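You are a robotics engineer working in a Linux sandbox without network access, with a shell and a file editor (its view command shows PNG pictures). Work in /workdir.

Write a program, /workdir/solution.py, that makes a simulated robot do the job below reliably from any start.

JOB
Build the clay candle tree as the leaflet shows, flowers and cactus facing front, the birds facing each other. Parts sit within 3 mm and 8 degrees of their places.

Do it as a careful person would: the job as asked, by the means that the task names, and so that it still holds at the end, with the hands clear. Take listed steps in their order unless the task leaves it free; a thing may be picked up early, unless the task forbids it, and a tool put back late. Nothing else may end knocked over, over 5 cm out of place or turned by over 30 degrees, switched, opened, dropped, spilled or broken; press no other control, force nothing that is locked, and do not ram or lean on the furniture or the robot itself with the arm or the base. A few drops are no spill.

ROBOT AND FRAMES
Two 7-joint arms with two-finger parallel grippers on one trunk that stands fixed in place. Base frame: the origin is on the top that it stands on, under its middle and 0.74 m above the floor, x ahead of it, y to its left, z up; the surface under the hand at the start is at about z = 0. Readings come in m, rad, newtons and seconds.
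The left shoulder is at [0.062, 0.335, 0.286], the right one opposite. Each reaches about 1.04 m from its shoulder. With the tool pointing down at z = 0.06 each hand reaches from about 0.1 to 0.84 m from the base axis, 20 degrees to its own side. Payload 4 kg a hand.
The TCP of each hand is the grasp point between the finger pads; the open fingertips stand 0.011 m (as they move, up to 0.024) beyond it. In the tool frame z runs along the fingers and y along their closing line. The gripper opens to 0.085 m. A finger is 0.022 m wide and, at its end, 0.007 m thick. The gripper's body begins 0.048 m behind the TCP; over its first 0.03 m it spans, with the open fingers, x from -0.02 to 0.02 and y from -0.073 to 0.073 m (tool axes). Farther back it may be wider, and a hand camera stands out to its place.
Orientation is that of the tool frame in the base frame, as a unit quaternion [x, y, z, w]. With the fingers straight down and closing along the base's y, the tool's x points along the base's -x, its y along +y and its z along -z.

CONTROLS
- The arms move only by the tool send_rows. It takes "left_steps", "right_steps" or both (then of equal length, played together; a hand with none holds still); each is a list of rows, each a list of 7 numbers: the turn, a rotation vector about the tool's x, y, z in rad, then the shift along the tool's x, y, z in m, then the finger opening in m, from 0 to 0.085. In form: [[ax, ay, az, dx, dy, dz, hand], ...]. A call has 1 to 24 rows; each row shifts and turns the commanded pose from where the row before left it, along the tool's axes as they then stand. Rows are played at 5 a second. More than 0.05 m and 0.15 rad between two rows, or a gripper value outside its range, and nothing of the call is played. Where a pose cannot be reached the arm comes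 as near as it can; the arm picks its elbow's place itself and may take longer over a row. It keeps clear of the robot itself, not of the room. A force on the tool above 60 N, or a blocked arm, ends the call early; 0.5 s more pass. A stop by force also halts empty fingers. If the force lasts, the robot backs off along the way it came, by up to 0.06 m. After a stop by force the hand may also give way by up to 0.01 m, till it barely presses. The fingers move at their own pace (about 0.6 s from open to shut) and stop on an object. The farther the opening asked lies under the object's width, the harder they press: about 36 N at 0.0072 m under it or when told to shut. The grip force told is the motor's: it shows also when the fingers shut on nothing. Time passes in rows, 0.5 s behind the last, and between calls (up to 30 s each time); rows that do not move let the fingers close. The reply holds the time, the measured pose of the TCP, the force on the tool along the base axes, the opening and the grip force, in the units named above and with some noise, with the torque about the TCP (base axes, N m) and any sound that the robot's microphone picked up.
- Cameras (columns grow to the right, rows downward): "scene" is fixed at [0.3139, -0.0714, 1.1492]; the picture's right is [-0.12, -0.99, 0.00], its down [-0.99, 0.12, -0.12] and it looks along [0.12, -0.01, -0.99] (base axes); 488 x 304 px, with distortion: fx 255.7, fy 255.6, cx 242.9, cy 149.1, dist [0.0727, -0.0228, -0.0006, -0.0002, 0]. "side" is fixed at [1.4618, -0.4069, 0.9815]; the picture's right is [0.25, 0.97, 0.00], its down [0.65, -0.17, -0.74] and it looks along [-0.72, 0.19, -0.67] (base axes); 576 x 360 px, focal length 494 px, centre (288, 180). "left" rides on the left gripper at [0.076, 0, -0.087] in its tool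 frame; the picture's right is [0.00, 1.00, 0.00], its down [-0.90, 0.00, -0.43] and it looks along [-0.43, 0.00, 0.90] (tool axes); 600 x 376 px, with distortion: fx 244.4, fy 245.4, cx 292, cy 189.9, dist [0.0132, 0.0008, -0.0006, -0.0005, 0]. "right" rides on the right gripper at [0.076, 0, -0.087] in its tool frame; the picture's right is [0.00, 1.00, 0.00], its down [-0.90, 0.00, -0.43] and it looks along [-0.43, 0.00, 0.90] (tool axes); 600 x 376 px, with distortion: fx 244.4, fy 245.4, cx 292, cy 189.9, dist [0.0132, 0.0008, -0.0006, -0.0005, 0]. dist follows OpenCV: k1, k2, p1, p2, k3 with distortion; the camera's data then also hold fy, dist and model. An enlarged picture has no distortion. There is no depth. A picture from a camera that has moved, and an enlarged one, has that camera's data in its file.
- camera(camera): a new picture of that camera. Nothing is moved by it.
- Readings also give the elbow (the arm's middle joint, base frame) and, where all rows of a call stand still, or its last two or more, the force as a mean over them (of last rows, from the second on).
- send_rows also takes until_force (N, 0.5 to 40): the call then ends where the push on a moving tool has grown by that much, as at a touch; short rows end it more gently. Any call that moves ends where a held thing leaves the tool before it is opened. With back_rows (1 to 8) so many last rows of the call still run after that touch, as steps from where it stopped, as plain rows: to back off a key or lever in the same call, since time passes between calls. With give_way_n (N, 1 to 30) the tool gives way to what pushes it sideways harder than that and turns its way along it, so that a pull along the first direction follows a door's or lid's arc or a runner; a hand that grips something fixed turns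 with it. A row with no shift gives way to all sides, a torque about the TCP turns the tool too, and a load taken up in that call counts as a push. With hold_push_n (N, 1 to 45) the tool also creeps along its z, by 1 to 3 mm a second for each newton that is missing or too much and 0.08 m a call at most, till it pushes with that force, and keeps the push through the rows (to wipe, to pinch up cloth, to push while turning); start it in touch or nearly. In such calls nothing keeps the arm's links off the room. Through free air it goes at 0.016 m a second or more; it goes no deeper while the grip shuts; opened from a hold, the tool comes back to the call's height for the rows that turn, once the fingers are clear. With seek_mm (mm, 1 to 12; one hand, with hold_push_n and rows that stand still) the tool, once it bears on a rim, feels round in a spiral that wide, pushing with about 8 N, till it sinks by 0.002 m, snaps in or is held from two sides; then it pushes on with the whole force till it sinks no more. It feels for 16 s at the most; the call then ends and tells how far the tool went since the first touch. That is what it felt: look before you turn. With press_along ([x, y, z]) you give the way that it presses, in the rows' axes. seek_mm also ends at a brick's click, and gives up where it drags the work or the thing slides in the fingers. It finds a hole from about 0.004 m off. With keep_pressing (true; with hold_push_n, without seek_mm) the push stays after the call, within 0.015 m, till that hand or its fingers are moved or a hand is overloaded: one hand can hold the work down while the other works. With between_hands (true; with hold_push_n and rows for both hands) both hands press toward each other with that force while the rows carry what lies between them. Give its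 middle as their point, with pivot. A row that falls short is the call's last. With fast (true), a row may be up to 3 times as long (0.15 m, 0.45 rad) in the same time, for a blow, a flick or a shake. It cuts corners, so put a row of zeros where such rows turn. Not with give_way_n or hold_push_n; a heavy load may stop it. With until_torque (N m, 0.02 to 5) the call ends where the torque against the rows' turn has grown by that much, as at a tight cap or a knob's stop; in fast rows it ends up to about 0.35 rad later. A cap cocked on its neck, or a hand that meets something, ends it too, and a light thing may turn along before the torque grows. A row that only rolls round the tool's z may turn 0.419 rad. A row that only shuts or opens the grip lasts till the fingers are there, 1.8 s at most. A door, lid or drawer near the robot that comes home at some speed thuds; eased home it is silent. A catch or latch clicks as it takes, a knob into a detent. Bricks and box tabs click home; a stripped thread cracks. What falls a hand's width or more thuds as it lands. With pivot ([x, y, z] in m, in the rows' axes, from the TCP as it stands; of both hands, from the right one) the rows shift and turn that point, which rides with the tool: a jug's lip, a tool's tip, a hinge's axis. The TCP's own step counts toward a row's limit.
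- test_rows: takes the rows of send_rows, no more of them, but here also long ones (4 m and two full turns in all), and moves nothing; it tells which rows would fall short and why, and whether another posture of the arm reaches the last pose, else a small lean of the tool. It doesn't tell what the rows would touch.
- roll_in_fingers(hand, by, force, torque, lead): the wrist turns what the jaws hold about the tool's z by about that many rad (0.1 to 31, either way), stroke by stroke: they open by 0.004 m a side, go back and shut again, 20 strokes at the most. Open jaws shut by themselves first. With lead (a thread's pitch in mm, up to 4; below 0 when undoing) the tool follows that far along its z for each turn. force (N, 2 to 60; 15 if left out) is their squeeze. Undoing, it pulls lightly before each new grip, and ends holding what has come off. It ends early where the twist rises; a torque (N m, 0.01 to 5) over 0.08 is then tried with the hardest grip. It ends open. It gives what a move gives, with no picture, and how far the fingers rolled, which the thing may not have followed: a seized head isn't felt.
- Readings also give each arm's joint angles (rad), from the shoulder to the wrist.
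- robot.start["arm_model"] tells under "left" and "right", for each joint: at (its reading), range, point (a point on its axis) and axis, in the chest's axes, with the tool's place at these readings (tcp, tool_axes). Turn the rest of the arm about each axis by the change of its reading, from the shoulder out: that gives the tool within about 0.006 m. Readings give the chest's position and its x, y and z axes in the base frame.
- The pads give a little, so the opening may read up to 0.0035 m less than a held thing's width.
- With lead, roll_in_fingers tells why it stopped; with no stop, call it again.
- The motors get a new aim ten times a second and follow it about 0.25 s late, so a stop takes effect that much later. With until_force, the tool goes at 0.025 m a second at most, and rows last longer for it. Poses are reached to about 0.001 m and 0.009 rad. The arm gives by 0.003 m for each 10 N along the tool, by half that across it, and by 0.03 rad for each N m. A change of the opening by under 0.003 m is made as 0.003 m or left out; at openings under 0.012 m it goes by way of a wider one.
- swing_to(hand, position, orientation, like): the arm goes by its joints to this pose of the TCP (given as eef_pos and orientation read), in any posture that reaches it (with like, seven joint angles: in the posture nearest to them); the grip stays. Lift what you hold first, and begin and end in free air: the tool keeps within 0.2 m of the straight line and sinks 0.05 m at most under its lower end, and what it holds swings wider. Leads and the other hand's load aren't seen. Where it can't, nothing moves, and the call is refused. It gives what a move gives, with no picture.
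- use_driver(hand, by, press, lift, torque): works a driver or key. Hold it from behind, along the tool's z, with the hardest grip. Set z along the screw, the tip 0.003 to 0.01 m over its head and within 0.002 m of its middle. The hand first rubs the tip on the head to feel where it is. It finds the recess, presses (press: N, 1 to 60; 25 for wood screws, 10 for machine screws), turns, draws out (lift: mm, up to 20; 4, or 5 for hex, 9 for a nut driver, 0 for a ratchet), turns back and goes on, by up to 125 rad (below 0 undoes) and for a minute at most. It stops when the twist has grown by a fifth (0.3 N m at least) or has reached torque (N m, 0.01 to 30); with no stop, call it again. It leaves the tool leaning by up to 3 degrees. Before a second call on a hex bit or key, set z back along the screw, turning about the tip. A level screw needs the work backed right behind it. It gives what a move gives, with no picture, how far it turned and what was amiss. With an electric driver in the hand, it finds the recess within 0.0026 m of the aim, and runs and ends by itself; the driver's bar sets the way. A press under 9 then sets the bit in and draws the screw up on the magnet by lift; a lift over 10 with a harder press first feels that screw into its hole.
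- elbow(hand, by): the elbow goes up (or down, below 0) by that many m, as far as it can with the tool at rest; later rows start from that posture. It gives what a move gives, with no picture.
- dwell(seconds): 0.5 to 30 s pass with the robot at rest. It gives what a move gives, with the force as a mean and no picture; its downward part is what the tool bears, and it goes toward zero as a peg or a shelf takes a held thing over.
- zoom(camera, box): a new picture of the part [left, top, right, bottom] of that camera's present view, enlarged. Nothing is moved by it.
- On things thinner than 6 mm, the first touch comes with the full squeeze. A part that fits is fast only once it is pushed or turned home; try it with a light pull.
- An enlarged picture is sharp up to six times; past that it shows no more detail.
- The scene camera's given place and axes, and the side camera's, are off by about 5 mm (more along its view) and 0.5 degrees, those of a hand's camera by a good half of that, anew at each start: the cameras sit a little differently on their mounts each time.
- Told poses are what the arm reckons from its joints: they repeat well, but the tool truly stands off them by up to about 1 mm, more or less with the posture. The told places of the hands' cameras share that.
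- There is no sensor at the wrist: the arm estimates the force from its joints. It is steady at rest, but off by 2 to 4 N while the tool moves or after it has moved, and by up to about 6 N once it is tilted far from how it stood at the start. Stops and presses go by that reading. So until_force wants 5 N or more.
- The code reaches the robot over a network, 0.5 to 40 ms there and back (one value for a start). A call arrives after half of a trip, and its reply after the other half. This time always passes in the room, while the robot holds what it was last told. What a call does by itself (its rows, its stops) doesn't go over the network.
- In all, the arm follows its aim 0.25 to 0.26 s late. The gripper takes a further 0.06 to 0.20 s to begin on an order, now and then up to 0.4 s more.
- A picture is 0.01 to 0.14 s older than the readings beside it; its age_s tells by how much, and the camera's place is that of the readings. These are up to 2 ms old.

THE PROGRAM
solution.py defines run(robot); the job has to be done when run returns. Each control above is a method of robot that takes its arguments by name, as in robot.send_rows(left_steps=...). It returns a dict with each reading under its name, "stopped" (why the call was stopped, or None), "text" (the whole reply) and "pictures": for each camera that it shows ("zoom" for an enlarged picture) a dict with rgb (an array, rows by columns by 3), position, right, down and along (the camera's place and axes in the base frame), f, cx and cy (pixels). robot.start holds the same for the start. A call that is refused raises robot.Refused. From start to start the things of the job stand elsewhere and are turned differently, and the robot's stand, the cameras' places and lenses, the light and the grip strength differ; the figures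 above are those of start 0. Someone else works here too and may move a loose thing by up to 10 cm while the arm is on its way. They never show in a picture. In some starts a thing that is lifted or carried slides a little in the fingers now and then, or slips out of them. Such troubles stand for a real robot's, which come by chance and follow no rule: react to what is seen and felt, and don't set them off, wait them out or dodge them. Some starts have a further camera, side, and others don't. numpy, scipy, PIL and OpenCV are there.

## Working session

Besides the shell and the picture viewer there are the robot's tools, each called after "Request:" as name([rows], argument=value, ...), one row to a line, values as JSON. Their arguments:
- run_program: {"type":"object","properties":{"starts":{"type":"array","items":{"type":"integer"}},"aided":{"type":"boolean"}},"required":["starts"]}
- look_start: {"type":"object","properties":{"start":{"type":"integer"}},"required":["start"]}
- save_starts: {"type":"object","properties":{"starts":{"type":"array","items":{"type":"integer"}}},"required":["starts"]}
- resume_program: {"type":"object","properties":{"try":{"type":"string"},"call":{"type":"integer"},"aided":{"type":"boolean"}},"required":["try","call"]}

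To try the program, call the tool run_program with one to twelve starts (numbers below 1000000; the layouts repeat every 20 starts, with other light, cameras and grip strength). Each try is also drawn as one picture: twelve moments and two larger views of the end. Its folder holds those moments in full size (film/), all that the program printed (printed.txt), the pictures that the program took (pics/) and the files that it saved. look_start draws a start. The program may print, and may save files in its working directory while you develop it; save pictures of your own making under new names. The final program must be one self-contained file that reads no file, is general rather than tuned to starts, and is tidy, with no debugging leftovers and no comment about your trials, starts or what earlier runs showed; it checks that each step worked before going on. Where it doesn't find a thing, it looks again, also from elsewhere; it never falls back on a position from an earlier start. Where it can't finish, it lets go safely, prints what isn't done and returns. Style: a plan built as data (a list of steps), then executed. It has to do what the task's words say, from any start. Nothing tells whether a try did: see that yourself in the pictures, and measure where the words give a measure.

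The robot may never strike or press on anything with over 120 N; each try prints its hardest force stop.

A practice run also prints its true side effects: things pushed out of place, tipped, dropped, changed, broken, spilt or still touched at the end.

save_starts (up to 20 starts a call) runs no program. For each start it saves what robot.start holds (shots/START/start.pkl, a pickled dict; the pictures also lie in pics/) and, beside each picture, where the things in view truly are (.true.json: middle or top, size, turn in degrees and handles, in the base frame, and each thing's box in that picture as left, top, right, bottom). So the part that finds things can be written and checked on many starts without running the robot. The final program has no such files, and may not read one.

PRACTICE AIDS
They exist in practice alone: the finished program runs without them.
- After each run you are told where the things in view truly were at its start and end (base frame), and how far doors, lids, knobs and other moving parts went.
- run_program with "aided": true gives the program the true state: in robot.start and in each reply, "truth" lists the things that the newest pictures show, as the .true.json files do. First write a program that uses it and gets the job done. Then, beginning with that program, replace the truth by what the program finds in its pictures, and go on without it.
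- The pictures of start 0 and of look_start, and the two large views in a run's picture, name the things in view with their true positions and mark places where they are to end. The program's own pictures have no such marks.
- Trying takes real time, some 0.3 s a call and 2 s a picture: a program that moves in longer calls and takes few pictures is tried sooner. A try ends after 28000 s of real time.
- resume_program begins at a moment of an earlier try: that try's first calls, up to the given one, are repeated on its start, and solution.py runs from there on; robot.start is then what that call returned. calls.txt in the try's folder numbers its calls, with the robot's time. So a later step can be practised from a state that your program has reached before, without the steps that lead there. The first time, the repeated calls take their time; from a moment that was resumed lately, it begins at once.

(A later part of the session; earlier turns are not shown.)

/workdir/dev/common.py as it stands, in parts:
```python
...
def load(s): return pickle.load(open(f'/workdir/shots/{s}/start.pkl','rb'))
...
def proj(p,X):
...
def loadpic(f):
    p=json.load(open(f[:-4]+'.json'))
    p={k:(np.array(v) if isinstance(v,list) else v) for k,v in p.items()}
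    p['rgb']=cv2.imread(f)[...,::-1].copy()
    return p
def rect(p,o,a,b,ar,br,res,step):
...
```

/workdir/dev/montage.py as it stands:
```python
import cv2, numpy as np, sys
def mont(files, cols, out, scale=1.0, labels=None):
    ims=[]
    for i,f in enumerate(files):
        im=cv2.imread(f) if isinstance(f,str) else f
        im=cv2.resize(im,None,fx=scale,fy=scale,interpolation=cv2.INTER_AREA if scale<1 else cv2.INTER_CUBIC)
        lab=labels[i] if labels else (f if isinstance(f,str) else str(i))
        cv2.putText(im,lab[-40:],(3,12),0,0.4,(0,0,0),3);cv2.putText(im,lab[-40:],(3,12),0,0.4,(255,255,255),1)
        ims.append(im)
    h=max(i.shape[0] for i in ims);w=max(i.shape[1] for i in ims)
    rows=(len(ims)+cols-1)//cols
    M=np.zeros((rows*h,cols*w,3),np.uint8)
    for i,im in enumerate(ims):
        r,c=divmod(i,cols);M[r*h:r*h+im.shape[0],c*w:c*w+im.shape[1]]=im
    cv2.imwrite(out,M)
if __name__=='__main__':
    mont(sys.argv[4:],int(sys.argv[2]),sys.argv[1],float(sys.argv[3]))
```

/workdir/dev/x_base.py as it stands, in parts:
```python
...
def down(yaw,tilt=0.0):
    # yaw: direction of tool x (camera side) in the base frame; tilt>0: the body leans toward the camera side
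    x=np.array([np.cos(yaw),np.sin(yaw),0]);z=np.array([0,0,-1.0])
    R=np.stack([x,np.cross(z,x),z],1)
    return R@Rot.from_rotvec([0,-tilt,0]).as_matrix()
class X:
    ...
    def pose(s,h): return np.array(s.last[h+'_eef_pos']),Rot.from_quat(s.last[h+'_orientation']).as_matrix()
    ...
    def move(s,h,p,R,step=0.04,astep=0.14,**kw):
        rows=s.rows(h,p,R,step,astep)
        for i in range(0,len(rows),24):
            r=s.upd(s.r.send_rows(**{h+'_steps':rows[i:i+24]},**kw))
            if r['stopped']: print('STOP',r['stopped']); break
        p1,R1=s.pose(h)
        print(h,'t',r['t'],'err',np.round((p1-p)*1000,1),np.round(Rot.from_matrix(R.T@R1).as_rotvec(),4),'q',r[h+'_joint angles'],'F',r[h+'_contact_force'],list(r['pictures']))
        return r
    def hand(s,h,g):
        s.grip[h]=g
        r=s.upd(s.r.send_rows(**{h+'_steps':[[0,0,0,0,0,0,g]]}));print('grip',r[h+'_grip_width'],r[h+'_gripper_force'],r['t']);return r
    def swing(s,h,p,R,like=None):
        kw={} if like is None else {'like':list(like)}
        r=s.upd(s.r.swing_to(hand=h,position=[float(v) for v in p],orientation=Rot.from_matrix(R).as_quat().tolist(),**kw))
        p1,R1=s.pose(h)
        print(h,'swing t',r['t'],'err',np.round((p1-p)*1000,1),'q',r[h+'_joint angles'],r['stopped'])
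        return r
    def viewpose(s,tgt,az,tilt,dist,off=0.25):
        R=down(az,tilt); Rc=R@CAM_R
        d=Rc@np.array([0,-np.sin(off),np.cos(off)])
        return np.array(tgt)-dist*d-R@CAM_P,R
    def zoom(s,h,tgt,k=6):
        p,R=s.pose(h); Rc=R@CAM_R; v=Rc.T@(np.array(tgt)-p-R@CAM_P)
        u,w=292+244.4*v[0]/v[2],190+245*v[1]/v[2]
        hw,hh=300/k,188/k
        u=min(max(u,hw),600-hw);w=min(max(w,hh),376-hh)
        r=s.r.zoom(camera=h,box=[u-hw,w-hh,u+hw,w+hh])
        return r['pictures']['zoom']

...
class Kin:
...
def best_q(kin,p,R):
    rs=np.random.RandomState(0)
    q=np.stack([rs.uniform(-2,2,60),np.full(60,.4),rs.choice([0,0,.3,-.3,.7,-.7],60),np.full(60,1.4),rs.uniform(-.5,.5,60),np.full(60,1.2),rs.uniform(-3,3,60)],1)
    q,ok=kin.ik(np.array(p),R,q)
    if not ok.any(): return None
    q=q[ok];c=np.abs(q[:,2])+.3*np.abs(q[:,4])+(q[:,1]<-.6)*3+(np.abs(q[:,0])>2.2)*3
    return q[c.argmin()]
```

View /workdir/dev/m1.png

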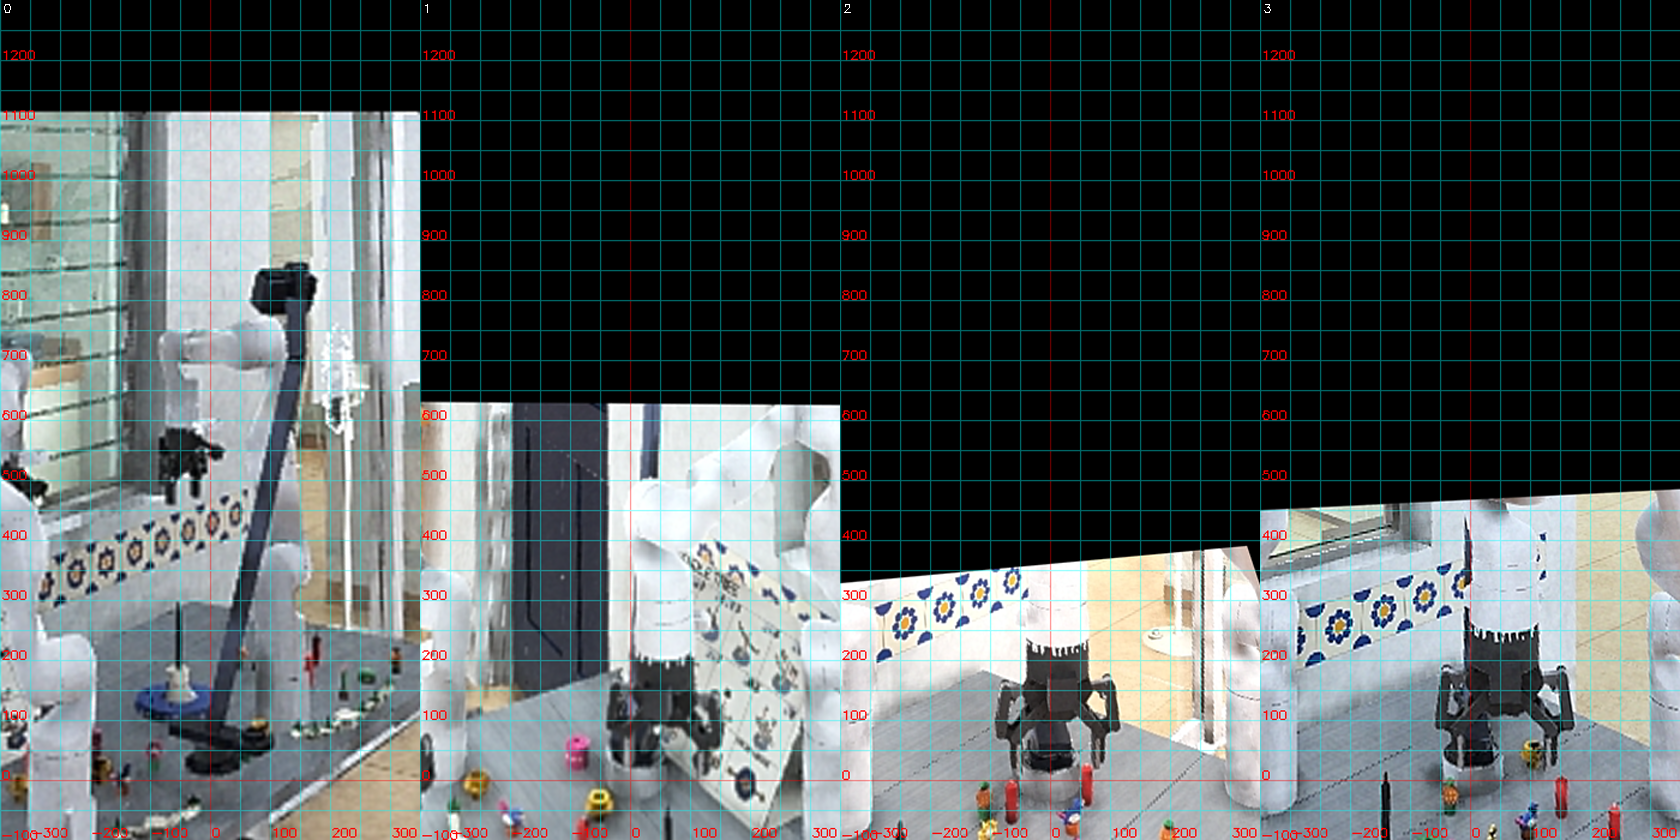

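```bash
cd /workdir; cat > dev/e4.py <<'E'
def run(robot):
    x=X(robot)
    K={h:Kin(robot.start['arm_model'][h],np.array(robot.start['chest position'])) for h in('left','right')}
    def go(h,p,R):
        q=best_q(K[h],p,R)
        if q is None: print('noik',p); return False
        try: x.swing(h,p,R,q)
        except robot.Refused as e: print('ref',e,p); return False
        return True
    p,R=x.pose('right'); x.move('right',p+[0,0,0.08],R)
    p,R=x.pose('left'); x.move('left',p+[0,0,0.1],R)
    def view(h,c,az,tilt,d,ks,name):
        p,R=x.viewpose(c,np.radians(az),np.radians(tilt),d,0)
        up=p.copy();up[2]=max(p[2],0.3)
        if go(h,up,R):
            x.move(h,p,R)
            for cc,k in ks: x.zoom(h,cc,k);print('PIC',name,cc)
            x.move(h,up,R)
    view('left',[-0.07,0,0.3],75,64,0.3,[([-0.07,0,0.3],1.01)],'pole')
    view('left',[-0.03,0,0.1],70,40,0.33,[([-0.03,0,0.06],2)],'pole')
    view('left',[0,0,0.35],15,64,0.55,[([0,0,0.35],1.01),([0,0,0.06],4)],'pole')
    # self clearance
    def probe(h,p,R):
        p0,R0=x.pose(h);up=np.array([p[0],p[1],p0[2]])
        rv=Rot.from_matrix(R0.T@R).as_rotvec()
        rows=[[*map(float,rv),*map(float,R0.T@(up-p0)),0.04],[0,0,0,*map(float,R.T@(np.array(p)-up)),0.04]]
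        t=robot.test_rows(**{h+'_steps':rows})['text'];print('PROBE',h,p,np.round(R[:,0],2),t[:260])
    go('left',[0.2,0.05,0.35],down(0));x.hand('left',0.04)
    for yaw in (0,90):
        for p in ([0.1,0,0.03],[0.08,0,0.03],[0.06,0,0.03],[0.0,0.12,0.03],[0.0,0.10,0.03],[0.0,0.08,0.03],[0.0,0.06,0.03],[-0.05,0.10,0.03],[-0.1,0.10,0.03]):
            probe('left',p,down(np.radians(yaw)))
    for p in ([0.2,0.2,0.03],[0.17,0.23,0.03],[0.15,0.26,0.03],[0.3,0.1,-0.01]): probe('left',p,down(0))
    for p in ([0.1,-0.18,0.03],[0.1,-0.2,0.03],[0.1,-0.22,0.03],[0.1,-0.24,0.03]): probe('left',p,down(np.radians(60)))
    x.hand('left',0.085)
    # long bough, foot, candle from low
    view('left',[0.455,-0.091,0.03],44,55,0.3,[([0.455,-0.091,0.03],1.7),([0.39,-0.03,0.03],3.5),([0.52,-0.155,0.03],3.5),([0.396,-0.221,0.04],4),([0.396,-0.221,0.17],6)],'lb')
    view('left',[0.45,-0.65,0.12],60,55,0.62,[([0.45,-0.65,0.12],1.8),([0.45,-0.65,0.12],1.01)],'leaf')
    go('left',[0.35,0.45,0.4],down(np.pi))
    view('right',[0.585,-0.545,0.025],100,45,0.2,[([0.585,-0.545,0.035],3.5)],'candle')
    view('right',[0.659,-0.259,0.02],-100,45,0.2,[([0.659,-0.259,0.02],5)],'cup')
    view('right',[0.45,-0.7,0.12],135,50,0.45,[([0.45,-0.7,0.12],1.01)],'leaf')
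    print('.\n'*1200)
E
cat dev/x_base.py dev/e4.py > solution.py
```

```text
(no output)
```

Request:
run_program(starts=[9])

```text
start 9: the program ran to its end; ended at 50 s after 41 calls; force stops 0; side effects: none; picture: runs/006_start9/film.png
truly, at the start (base frame, m): clay tree foot middle [0.396, -0.221, 0.103], turned 51.0 degrees; long bough middle [0.455, -0.091, 0.028], turned 134.0 degrees; tall bead middle [0.312, -0.421, 0.021], turned -28.0 degrees; short bough middle [0.731, -0.4, 0.025], turned 137.0 degrees; short bead middle [0.546, -0.095, 0.011], turned -18.0 degrees; clay cactus middle [0.281, -0.054, 0.029], turned 14.0 degrees; clay pineapple middle [0.199, 0.147, 0.027], turned -5.0 degrees; clay pineapple middle [0.071, -0.111, 0.027], turned 135.0 degrees; yellow clay flower middle [0.53, -0.329, 0.025], turned -167.0 degrees; yellow clay flower middle [0.159, -0.109, 0.025], turned 130.0 degrees; pink clay flower middle [0.529, -0.42, 0.025], turned 149.0 degrees; pink clay flower middle [0.22, 0.013, 0.025], turned -176.0 degrees; clay bird middle [0.627, -0.408, 0.023], turned 161.0 degrees; clay bird middle [0.126, 0.018, 0.023], turned 120.0 degrees; candle cup middle [0.659, -0.259, 0.018], turned 177.0 degrees; candle cup middle [0.265, -0.158, 0.018], turned 22.0 degrees
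truly, at the end (base frame, m): clay tree foot middle [0.396, -0.221, 0.103], turned 51.0 degrees; long bough middle [0.455, -0.091, 0.028], turned 134.0 degrees; tall bead middle [0.312, -0.421, 0.021], turned -28.0 degrees; short bough middle [0.731, -0.4, 0.025], turned 137.0 degrees; short bead middle [0.546, -0.095, 0.011], turned -18.0 degrees; clay cactus middle [0.281, -0.054, 0.029], turned 14.0 degrees; clay pineapple middle [0.199, 0.147, 0.027], turned -5.0 degrees; clay pineapple middle [0.071, -0.111, 0.027], turned 135.0 degrees; yellow clay flower middle [0.53, -0.329, 0.025], turned -167.0 degrees; yellow clay flower middle [0.159, -0.109, 0.025], turned 130.0 degrees; pink clay flower middle [0.529, -0.42, 0.025], turned 149.0 degrees; pink clay flower middle [0.22, 0.013, 0.025], turned -176.0 degrees; clay bird middle [0.627, -0.408, 0.023], turned 161.0 degrees; clay bird middle [0.126, 0.018, 0.023], turned 120.0 degrees; candle cup middle [0.659, -0.259, 0.018], turned 177.0 degrees; candle cup middle [0.265, -0.158, 0.018], turned 22.0 degrees
.019, 1.077, -0.754, 1.529, -1.257] F [0.0, -1.3, -0.6] []
noik [ 0.2240453 -0.4740453  0.3      ]
.
.
.
.
.
.
.
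.
.
.
.
.
.
.
.
.
.
.
.
.
.
.
.
.
.
.
.
.
.
.
.
.
.
.
.
.
.
.
.
.
.
.
.
.
.
.
.
.
.
.
.
.
.
.
.
.
.
.
.
.
.
.
.
.
.
.
.
.
.
.
.
.
.
.
.
.
.
.
.
.
.
.
.
.
.
.
.
.
.
.
.
.
.
.
.
.
.
.
.
.
.
.
.
.
.
.
.
.
.
.
.
.
.
.
.
.
.
.
.
.
.
.
.
.
.
.
.
.
.
.
.
.
.
.
.
.
.
.
.
.
.
.
.
.
.
.
.
.
.
.
.
.
.
.
.
.
.
.
.
.
.
.
.
.
.
.
.
.
.
.
.
.
.
.
.
.
.
.
.
.
.
.
.
.
.
.
.
.
.
.
.
.
.
.
.
.
.
.
.
.
.
.
.
.
.
.
.
.
.
.
.
.
.
.
.
.
.
.
.
.
.
.
.
.
.
.
.
.
.
.
.
.
.
.
.
.
.
.
.
.
.
.
.
.
.
.
.
.
.
.
.
.
.
.
.
.
.
.
.
.
.
.
.
.
.
.
.
.
.
.
.
.
.
.
.
.
.
.
.
.
.
.
.
.
.
.
.
.
.
.
.
.
.
.
.
.
.
.
.
.
.
.
.
.
.
.
.
.
.
.
.
.
.
.
.
.
.
.
.
.
.
.
.
.
.
.
.
.
.
.
.
.
.
.
.
.
.
.
.
.
.
.
.
.
.
.
.
.
.
.
.
.
.
.
.
.
.
.
.
.
.
.
.
.
.
.
.
.
.
.
.
.
.
.
.
.
.
.
.
.
.
.
.
.
.
.
.
.
.
.
.
.
.
.
.
.
.
.
.
.
.
.
.
.
.
.
.
.
.
.
.
.
.
.
.
.
.
.
.
.
.
.
.
.
.
.
.
.
.
.
.
.
.
.
.
.
.
.
.
.
.
.
.
.
.
.
.
.
.
.
.
.
.
.
.
.
.
.
.
.
.
.
.
.
.
.
.
.
.
.
.
.
.
.
.
.
.
.
.
.
.
.
.
.
.
.
.
.
.
.
.
.
.
.
.
.
.
.
.
.
.
.
.
.
.
.
.
.
.
.
.
.
.
.
.
.
.
.
.
.
.
.
.
.
.
.
.
.
.
.
.
.
.
.
.
.
.
.
.
.
.
.
.
.
.
.
.
.
.
.
.
.
.
.
.
.
.
.
.
.
.
.
.
.
.
.
.
.
.
.
.
.
.
.
.
.
.
.
.
.
.
.
.
.
.
.
.
.
.
.
.
.
.
.
.
.
.
.
.
.
.
.
.
.
.
.
.
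.
.
.
.
.
.
.
.
.
.
.
.
.
.
.
.
.
.
.
.
.
.
.
.
.
.
.
.
.
.
.
.
.
.
.
.
.
.
.
.
.
.
.
.
.
.
.
.
.
.
.
.
.
.
.
.
.
.
.
.
.
.
.
.
.
.
.
.
.
.
.
.
.
.
.
.
.
.
.
.
.
.
.
.
.
.
.
.
.
.
.
.
.
.
.
.
.
.
.
.
.
.
.
.
.
.
.
.
.
.
.
.
.
.
.
.
.
.
.
.
.
.
.
.
.
.
.
.
.
.
.
.
.
.
.
.
.
.
.
.
.
.
.
.
.
.
.
.
.
.
.
.
.
.
.
.
.
.
.
.
.
.
.
.
.
.
.
.
.
.
.
.
.
.
.
.
.
.
.
.
.
.
.
.
.
.
.
.
.
.
.
.
.
.
.
.
.
.
.
.
.
.
.
.
.
.
.
.
.
.
.
.
.
.
.
.
.
.
.
.
.
.
.
.
.
.
.
.
.
.
.
.
.
.
.
.
.
.
.
.
.
.
.
.
.
.
.
.
.
.
.
.
.
.
.
.
.
.
.
.
.
.
.
.
.
.
.
.
.
.
.
.
.
.
.
.
.
.
.
.
.
.
.
.
.
.
.
.
.
.
.
.
.
.
.
.
.
.
.
.
.
.
.
.
.
.
.
.
.
.
.
.
.
.
.
.
.
.
.
.
.
.
.
.
.
.
.
.
.
.
.
.
.
.
.
.
.
.
.
.
.
.
.
.
.
.
.
.
.
.
.
.
.
.
.
.
.
.
.
.
.
.
.
.
.
.
.
.
.
.
.
.
.
.
.
.
.
.
.
.
.
.
.
.
.
.
.
.
.
.
.
.
.
.
.
.
.
.
.
.
.
.
.
.
.
.
.
.
.
.
.
.
.
.
.
.
.
.
.
.
.
.
.
.
.
.
.
.
.
.
.
.
.
.
.
.
.
.
.
.
.
.
.
.
.
.
.
.
.
.
.
.
.
.
.
.
.
.
.
.
.
.
.
.
.
.
.
.
.
.
.
.
.
.
.
.
.
.
.
.
.
.
.
.
.
.
.
.
.
.
.
.
.
.
.
.
.
.
.
.
.
.
.
.
.
.
.
.
.
.
.
.
.
.
.
.
.
.
.
.
.
.
.
.
.
.
.
.
.
.
.
.
.
.
.
.
.
.
.
.
.
.
.
.
.
.
.
.
.
.
.
.
.
.
.
.
.
.
.
.
.
.
.
.
.
.
.
.
.
.
.
.
.
.
.
.
.
.
.
.
.
.
.
.
.
.
.
.
.
.
.
.
.
```

```bash
cd /workdir; grep -E 'noik|ERR|STOP|ref|PROBE' runs/006_start9/printed.txt | sed 's/hand would fall short//; s/(1 is at the shoulder)//g' | cut -c1-220; python3 - <<'E'
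import sys,cv2,glob; sys.path.insert(0,'dev')
from montage import mont
f=sorted(glob.glob('runs/006_start9/pics/*zoom.png'));print(len(f))
ims=[cv2.imread(x)[::-1,::-1].copy() for x in f];lab=[x[-12:] for x in f]
mont(ims,4,'dev/m1.png',0.8,lab)
E
```

```text
noik [-0.02127261  0.18185311  0.33446011]
ref it found no way there; nothing moved [0.03336602 0.17409672 0.3       ]
noik [0.42332462 0.11342949 0.38672901]
PROBE left [0.1, 0, 0.03] [1. 0. 0.] every row is in reach
PROBE left [0.08, 0, 0.03] [1. 0. 0.] every row is in reach
PROBE left [0.06, 0, 0.03] [1. 0. 0.] left : row 2 (row 2: the arm would meet the robot's body; short by 0.041 m and 0.0 rad; no clear posture reaches the last pose from here)
PROBE left [0.0, 0.12, 0.03] [1. 0. 0.] left : row 2 (row 2: joint 4 at its end ; short by 0.023 m and 0.0 rad; no clear posture reaches the last pose from here; it does with the tool turned by [0.262, 0.0, 0.0] rad abou
PROBE left [0.0, 0.1, 0.03] [1. 0. 0.] every row is in reach
PROBE left [0.0, 0.08, 0.03] [1. 0. 0.] left : row 2 (row 2: the arm would meet the robot's body; short by 0.104 m and 0.0 rad; no clear posture reaches the last pose from here)
PROBE left [0.0, 0.06, 0.03] [1. 0. 0.] left : row 2 (row 2: the arm would meet the robot's body; short by 0.163 m and 0.0 rad; no clear posture reaches the last pose from here)
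PROBE left [-0.05, 0.1, 0.03] [1. 0. 0.] every row is in reach
PROBE left [-0.1, 0.1, 0.03] [1. 0. 0.] every row is in reach
PROBE left [0.1, 0, 0.03] [0. 1. 0.] every row is in reach
PROBE left [0.08, 0, 0.03] [0. 1. 0.] left : row 2 (row 2: the arm would meet the robot's body; short by 0.041 m and 0.0 rad; no clear posture reaches the last pose from here)
PROBE left [0.06, 0, 0.03] [0. 1. 0.] left : row 2 (row 2: the arm would meet the robot's body; short by 0.103 m and 0.0 rad; no clear posture reaches the last pose from here)
PROBE left [0.0, 0.12, 0.03] [0. 1. 0.] left : row 2 (row 2: joint 4 at its end ; short by 0.023 m and 0.0 rad; no clear posture reaches the last pose from here; it does with the tool turned by [0.192, 0.192, 0.0] rad ab
PROBE left [0.0, 0.1, 0.03] [0. 1. 0.] every row is in reach
PROBE left [0.0, 0.08, 0.03] [0. 1. 0.] every row is in reach
PROBE left [0.0, 0.06, 0.03] [0. 1. 0.] left : row 2 (row 2: the arm would meet the robot's body; short by 0.124 m and 0.0 rad; no clear posture reaches the last pose from here)
PROBE left [-0.05, 0.1, 0.03] [0. 1. 0.] every row is in reach
PROBE left [-0.1, 0.1, 0.03] [0. 1. 0.] every row is in reach
PROBE left [0.2, 0.2, 0.03] [1. 0. 0.] left : row 2 (row 2: joint 4 at its end ; short by 0.089 m and 0.0 rad; no clear posture reaches the last pose from here; it does with the tool turned by [0.262, 0.0, 0.0] rad about
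PROBE left [0.17, 0.23, 0.03] [1. 0. 0.] left : row 2 (row 2: joint 4 at its end ; short by 0.136 m and 0.0 rad; no clear posture reaches the last pose from here; it does with the tool turned by [0.192, 0.192, 0.0] rad a
PROBE left [0.15, 0.26, 0.03] [1. 0. 0.] left : row 2 (row 2: joint 4 at its end ; short by 0.159 m and 0.0 rad; no clear posture reaches the last pose from here; it does with the tool turned by [0.524, 0.0, 0.0] rad abo
PROBE left [0.3, 0.1, -0.01] [1. 0. 0.] every row is in reach
PROBE left [0.1, -0.18, 0.03] [0.5  0.87 0.  ] every row is in reach
PROBE left [0.1, -0.2, 0.03] [0.5  0.87 0.  ] every row is in reach
PROBE left [0.1, -0.22, 0.03] [0.5  0.87 0.  ] left : row 2 (row 2: the arm would meet the other arm; short by 0.21 m and 0.0 rad; another posture of the arm reaches the last pose)
PROBE left [0.1, -0.24, 0.03] [0.5  0.87 0.  ] left : row 2 (row 2: the arm would meet the other arm; short by 0.229 m and 0.0 rad; no clear posture reaches the last pose from here; it does with the tool turned by [-0.24
noik [0.58488367 0.0344272  0.3       ]
noik [ 0.69807625 -0.22031934  0.3       ]
noik [ 0.2240453 -0.4740453  0.3      ]
2
```

View /workdir/dev/m1.png

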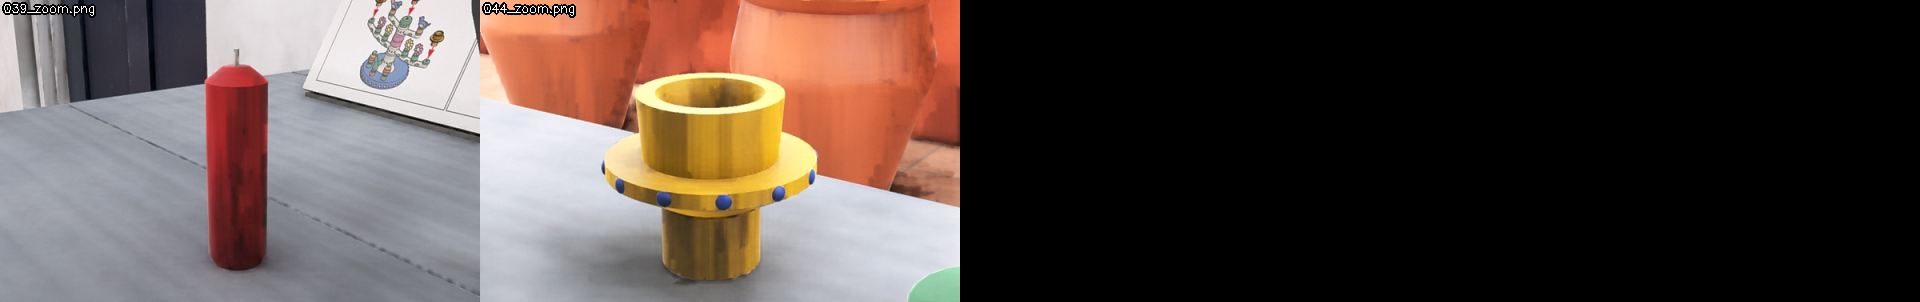

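```bash
cd /workdir; cat > dev/e5.py <<'E'
def run(robot):
    x=X(robot)
    def z(cam,c,k):
        p=robot.start['pictures'][cam];v=np.array(c)-p['position'];H,W=p['rgb'].shape[:2]
        u=p['cx']+p['f']*(v@p['right'])/(v@p['along']);w=p['cy']+p['f']*(v@p['down'])/(v@p['along'])
        hw,hh=W/2/k,H/2/k
        u=min(max(u,hw),W-hw);w=min(max(w,hh),H-hh)
        robot.zoom(camera=cam,box=[u-hw,w-hh,u+hw,w+hh])
    for h in('left','right'):
        p,R=x.pose(h); x.move(h,p+[0,0,0.1],R)
    z('side',[-0.03,0,0.1],6);z('side',[-0.1,0,0.45],2.5);z('side',[-0.1,0,0.8],6);z('scene',[-0.03,0,0.1],5);z('side',[0.42,0.1,0.12],5);z('scene',[0.42,0.1,0.12],2.5)
    print(' '*3000)
E
cat dev/x_base.py dev/e5.py > solution.py
```

```text
(no output)
```

Request:
run_program(starts=[12], aided=true)

```text
start 12: the program ran to its end; ended at 2 s after 8 calls; force stops 0; side effects: none; picture: runs/007_start12/film.png
truly, at the start (base frame, m): clay tree foot middle [0.261, -0.289, 0.103], turned 156.0 degrees; long bough middle [-0.052, -0.38, 0.028], turned -96.0 degrees; tall bead middle [0.264, -0.018, 0.021], turned -160.0 degrees; short bough middle [-0.016, 0.184, 0.025], turned -108.0 degrees; short bead middle [0.022, -0.617, 0.011], turned -112.0 degrees; clay cactus middle [0.017, -0.506, 0.029], turned -70.0 degrees; clay pineapple middle [-0.003, -0.699, 0.027], turned 62.0 degrees; clay pineapple middle [0.281, -0.551, 0.027], turned -159.0 degrees; yellow clay flower middle [0.022, -0.144, 0.025], turned 141.0 degrees; yellow clay flower middle [0.208, -0.502, 0.025], turned -123.0 degrees; pink clay flower middle [0.136, -0.027, 0.025], turned -117.0 degrees; clay bird middle [0.121, 0.086, 0.023], turned -89.0 degrees; clay bird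 middle [0.184, -0.565, 0.023], turned 91.0 degrees; candle cup middle [0.247, 0.198, 0.018], turned -153.0 degrees; candle cup middle [0.044, -0.231, 0.018], turned 164.0 degrees; candle cup middle [0.178, 0.068, 0.018], turned -83.0 degrees
truly, at the end (base frame, m): clay tree foot middle [0.261, -0.289, 0.103], turned 156.0 degrees; long bough middle [-0.052, -0.38, 0.028], turned -96.0 degrees; tall bead middle [0.264, -0.018, 0.021], turned -160.0 degrees; short bough middle [-0.016, 0.184, 0.025], turned -108.0 degrees; short bead middle [0.022, -0.617, 0.011], turned -112.0 degrees; clay cactus middle [0.017, -0.506, 0.029], turned -70.0 degrees; clay pineapple middle [-0.003, -0.699, 0.027], turned 62.0 degrees; clay pineapple middle [0.281, -0.551, 0.027], turned -159.0 degrees; yellow clay flower middle [0.022, -0.144, 0.025], turned 141.0 degrees; yellow clay flower middle [0.208, -0.502, 0.025], turned -123.0 degrees; pink clay flower middle [0.136, -0.027, 0.025], turned -117.0 degrees; clay bird middle [0.121, 0.086, 0.023], turned -89.0 degrees; clay bird middle [0.184, -0.565, 0.023], turned 91.0 degrees; candle cup middle [0.247, 0.198, 0.018], turned -153.0 degrees; candle cup middle [0.044, -0.231, 0.018], turned 164.0 degrees; candle cup middle [0.178, 0.068, 0.018], turned -83.0 degrees
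```

```bash
cd /workdir; python3 - <<'E'
import sys,cv2,glob; sys.path.insert(0,'dev')
from common import *; from montage import mont
f=sorted(glob.glob('runs/007_start12/pics/*zoom.png'))
P=[loadpic(x) for x in f];print(P[0]['position'],P[3]['position'])
g=lambda im:(255*(im/255)**0.5).astype(np.uint8)
ims=[g(rect(P[0],[0,0,0],[1,0,0],[0,0,1],(-200,150),(-50,300),0.7,20)),g(rect(P[1],[0,0,0],[1,0,0],[0,0,1],(-450,250),(0,1000),2,50)),g(rect(P[3],[0,0,0.05],[1,0,0],[0,1,0],(-200,150),(-175,175),0.7,20)),cv2.imread(f[4]),cv2.imread(f[5])]
p=load(11)['pictures']['scene'];ims.append(rect(p,[0,0,0],[0,-1,0],[1,0,0],(-500,1100),(-500,700),2.6,100))
mont(ims,3,'dev/m1.png',1)
E
```

```text
[-1.3318  2.092   1.0364] [ 0.1668 -0.3234  1.5436]
```

View /workdir/dev/m1.png

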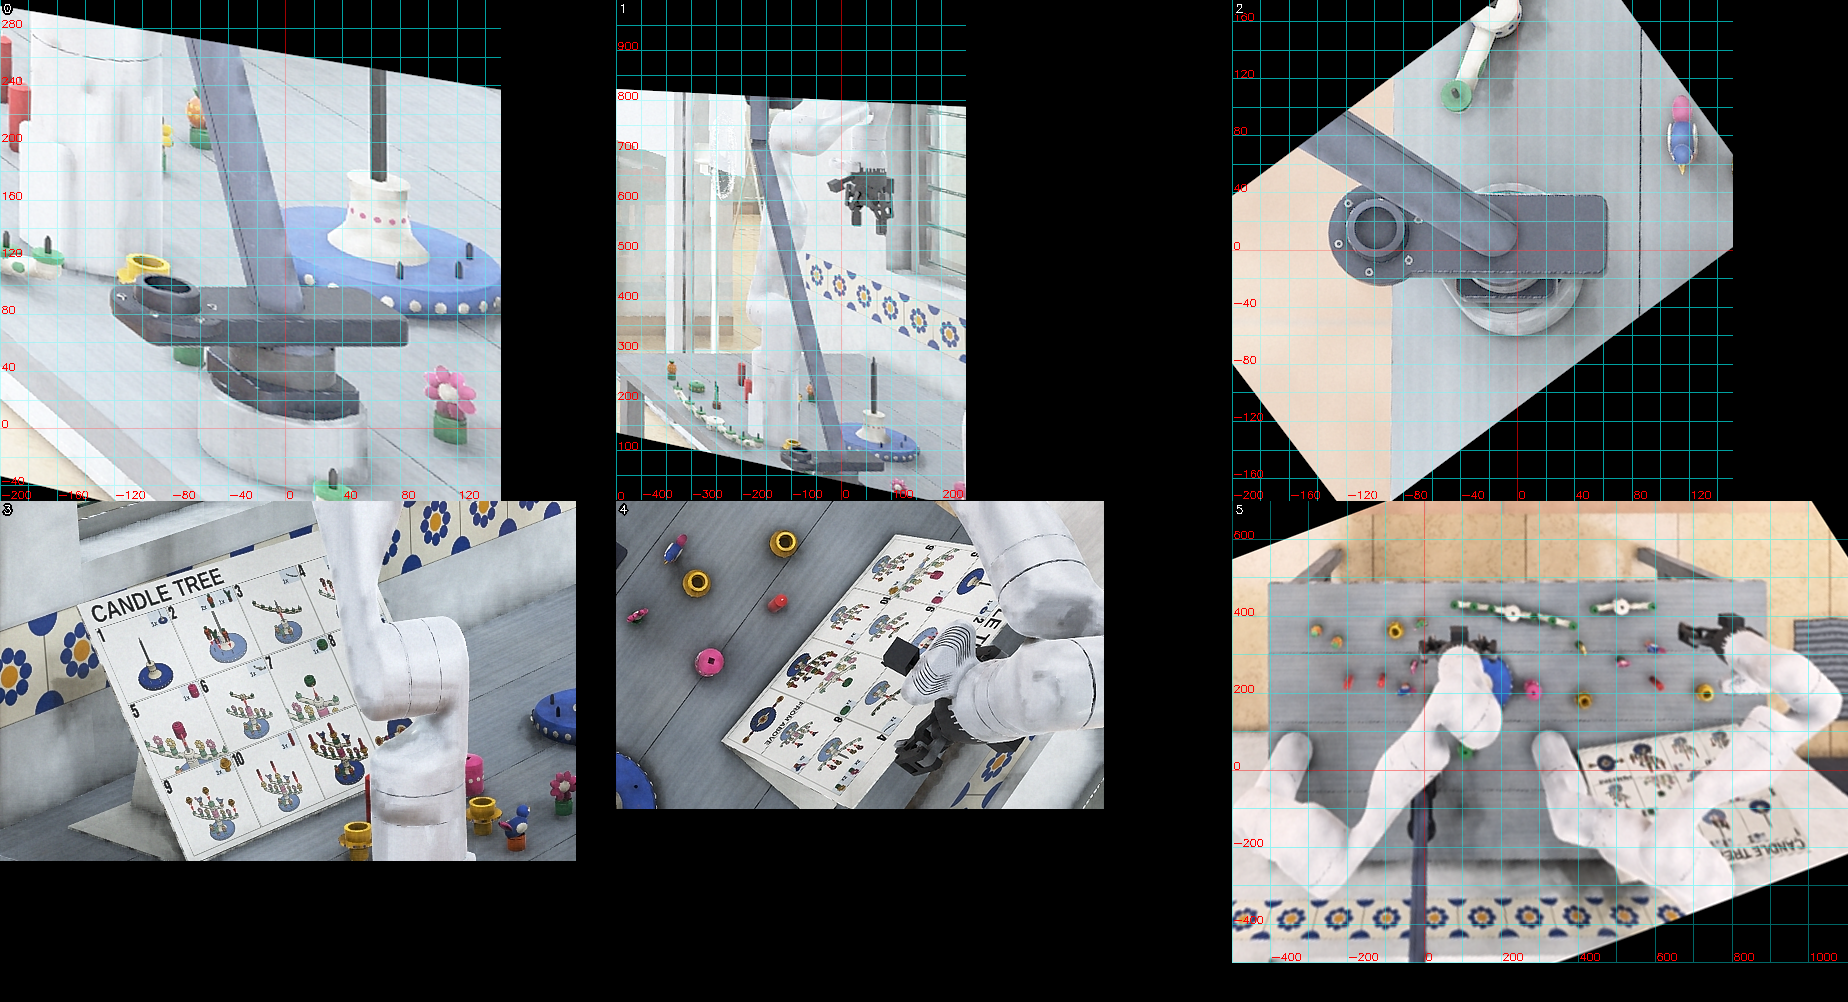

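```bash
cd /workdir; python3 - <<'E'
import sys,cv2,glob; sys.path.insert(0,'dev')
from common import *; from montage import mont
m=pickle.load(open('runs/004_start9/meta.pkl','rb'))
def side(p,c,yaw,ar,br,res=0.12,step=5):
    a=np.radians(yaw);return rect(p,[c[0],c[1],0],[np.cos(a),np.sin(a),0],[0,0,1],ar,br,res,step)
a=side(m[19][3],(0.396,-0.221),150,(-95,95),(-20,110),0.3,10)
b=side(m[20][3],(0.396,-0.221),141,(-15,15),(176,215),0.09,5)
c=side(loadpic('runs/006_start9/pics/039_zoom.png'),(0.585,-0.545),190,(-25,25),(-12,80),0.21,5)
d=rect(loadpic('runs/003_start9/pics/006_zoom.png'),[0.396,-0.221,0.018],[np.cos(.89),np.sin(.89),0],[-np.sin(.89),np.cos(.89),0],(-90,90),(-90,90),0.41,10)
e=side(m[12][3],(0.455,-0.091),134,(0,175),(-8,65),0.2,5)
f=side(m[3][3],(0.731,-0.4),137,(-90,90),(-8,65),0.2,5)
pad=lambda im,h:np.pad(im,((0,h-im.shape[0]),(0,0),(0,0)))
r1=np.hstack([pad(i,445) for i in(a,b,c,d)]);r2=np.hstack([e,f]);W=max(r1.shape[1],r2.shape[1])
cv2.imwrite('dev/m1.png',np.vstack([np.pad(r,((0,0),(0,W-r.shape[1]),(0,0))) for r in (r1,r2)]))
# leaflet corners from the enlarged side pictures
from scipy.optimize import least_squares
Z=[loadpic(f'runs/002_start9/pics/00{i}_zoom.png') for i in(1,2,3,4)]
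obs=[(0,0,(96/1.6,228/1.6)),(1,1,((1608-922)/1.6,33/1.6)),(3,2,((1783-922)/1.6,(909-576)/1.6))]
def corners(v):
    x,y,yaw,W,H,lean=v;a=np.array([np.cos(yaw),np.sin(yaw),0]);b=np.array([-np.sin(yaw),np.cos(yaw),0]);u=b*np.sin(lean)+np.array([0,0,np.cos(lean)]);o=np.array([x,y,0.003])
    return np.array([o-a*W/2+u*H,o+a*W/2+u*H,o+a*W/2,o-a*W/2])
p=loadpic('runs/002_start9/pics/005_zoom.png');im=cv2.imread('runs/002_start9/pics/005_zoom.png')
def res(v):
    C=corners(v);r=[proj(Z[i],C[k])-uv for i,k,uv in obs]
    def line(i,k0,k1,uv):
        A,B=proj(Z[i],C[k0]),proj(Z[i],C[k1]);d=(B-A)/np.linalg.norm(B-A);w=np.array(uv)-A;return [d[0]*w[1]-d[1]*w[0]]
    r+=[line(2,0,3,(400/1.6,(1150-576)/1.6)),line(3,3,2,((1075-922)/1.6,(1150-576)/1.6))]
    return np.concatenate(r)
s=least_squares(res,[0.45,-0.6,2.2,0.45,0.3,0.4]);print(s.x,np.degrees(s.x[[2,5]]),s.fun.round(1))
E
```

```text
[ 0.4365557  -0.65585623  2.290814    0.4234961   0.29739491  0.64191254] [131.25397357  36.77887964] [ 5.   1.4 -1.  -3.5 -0.5 -1.9 -4.7 -1.8]
```

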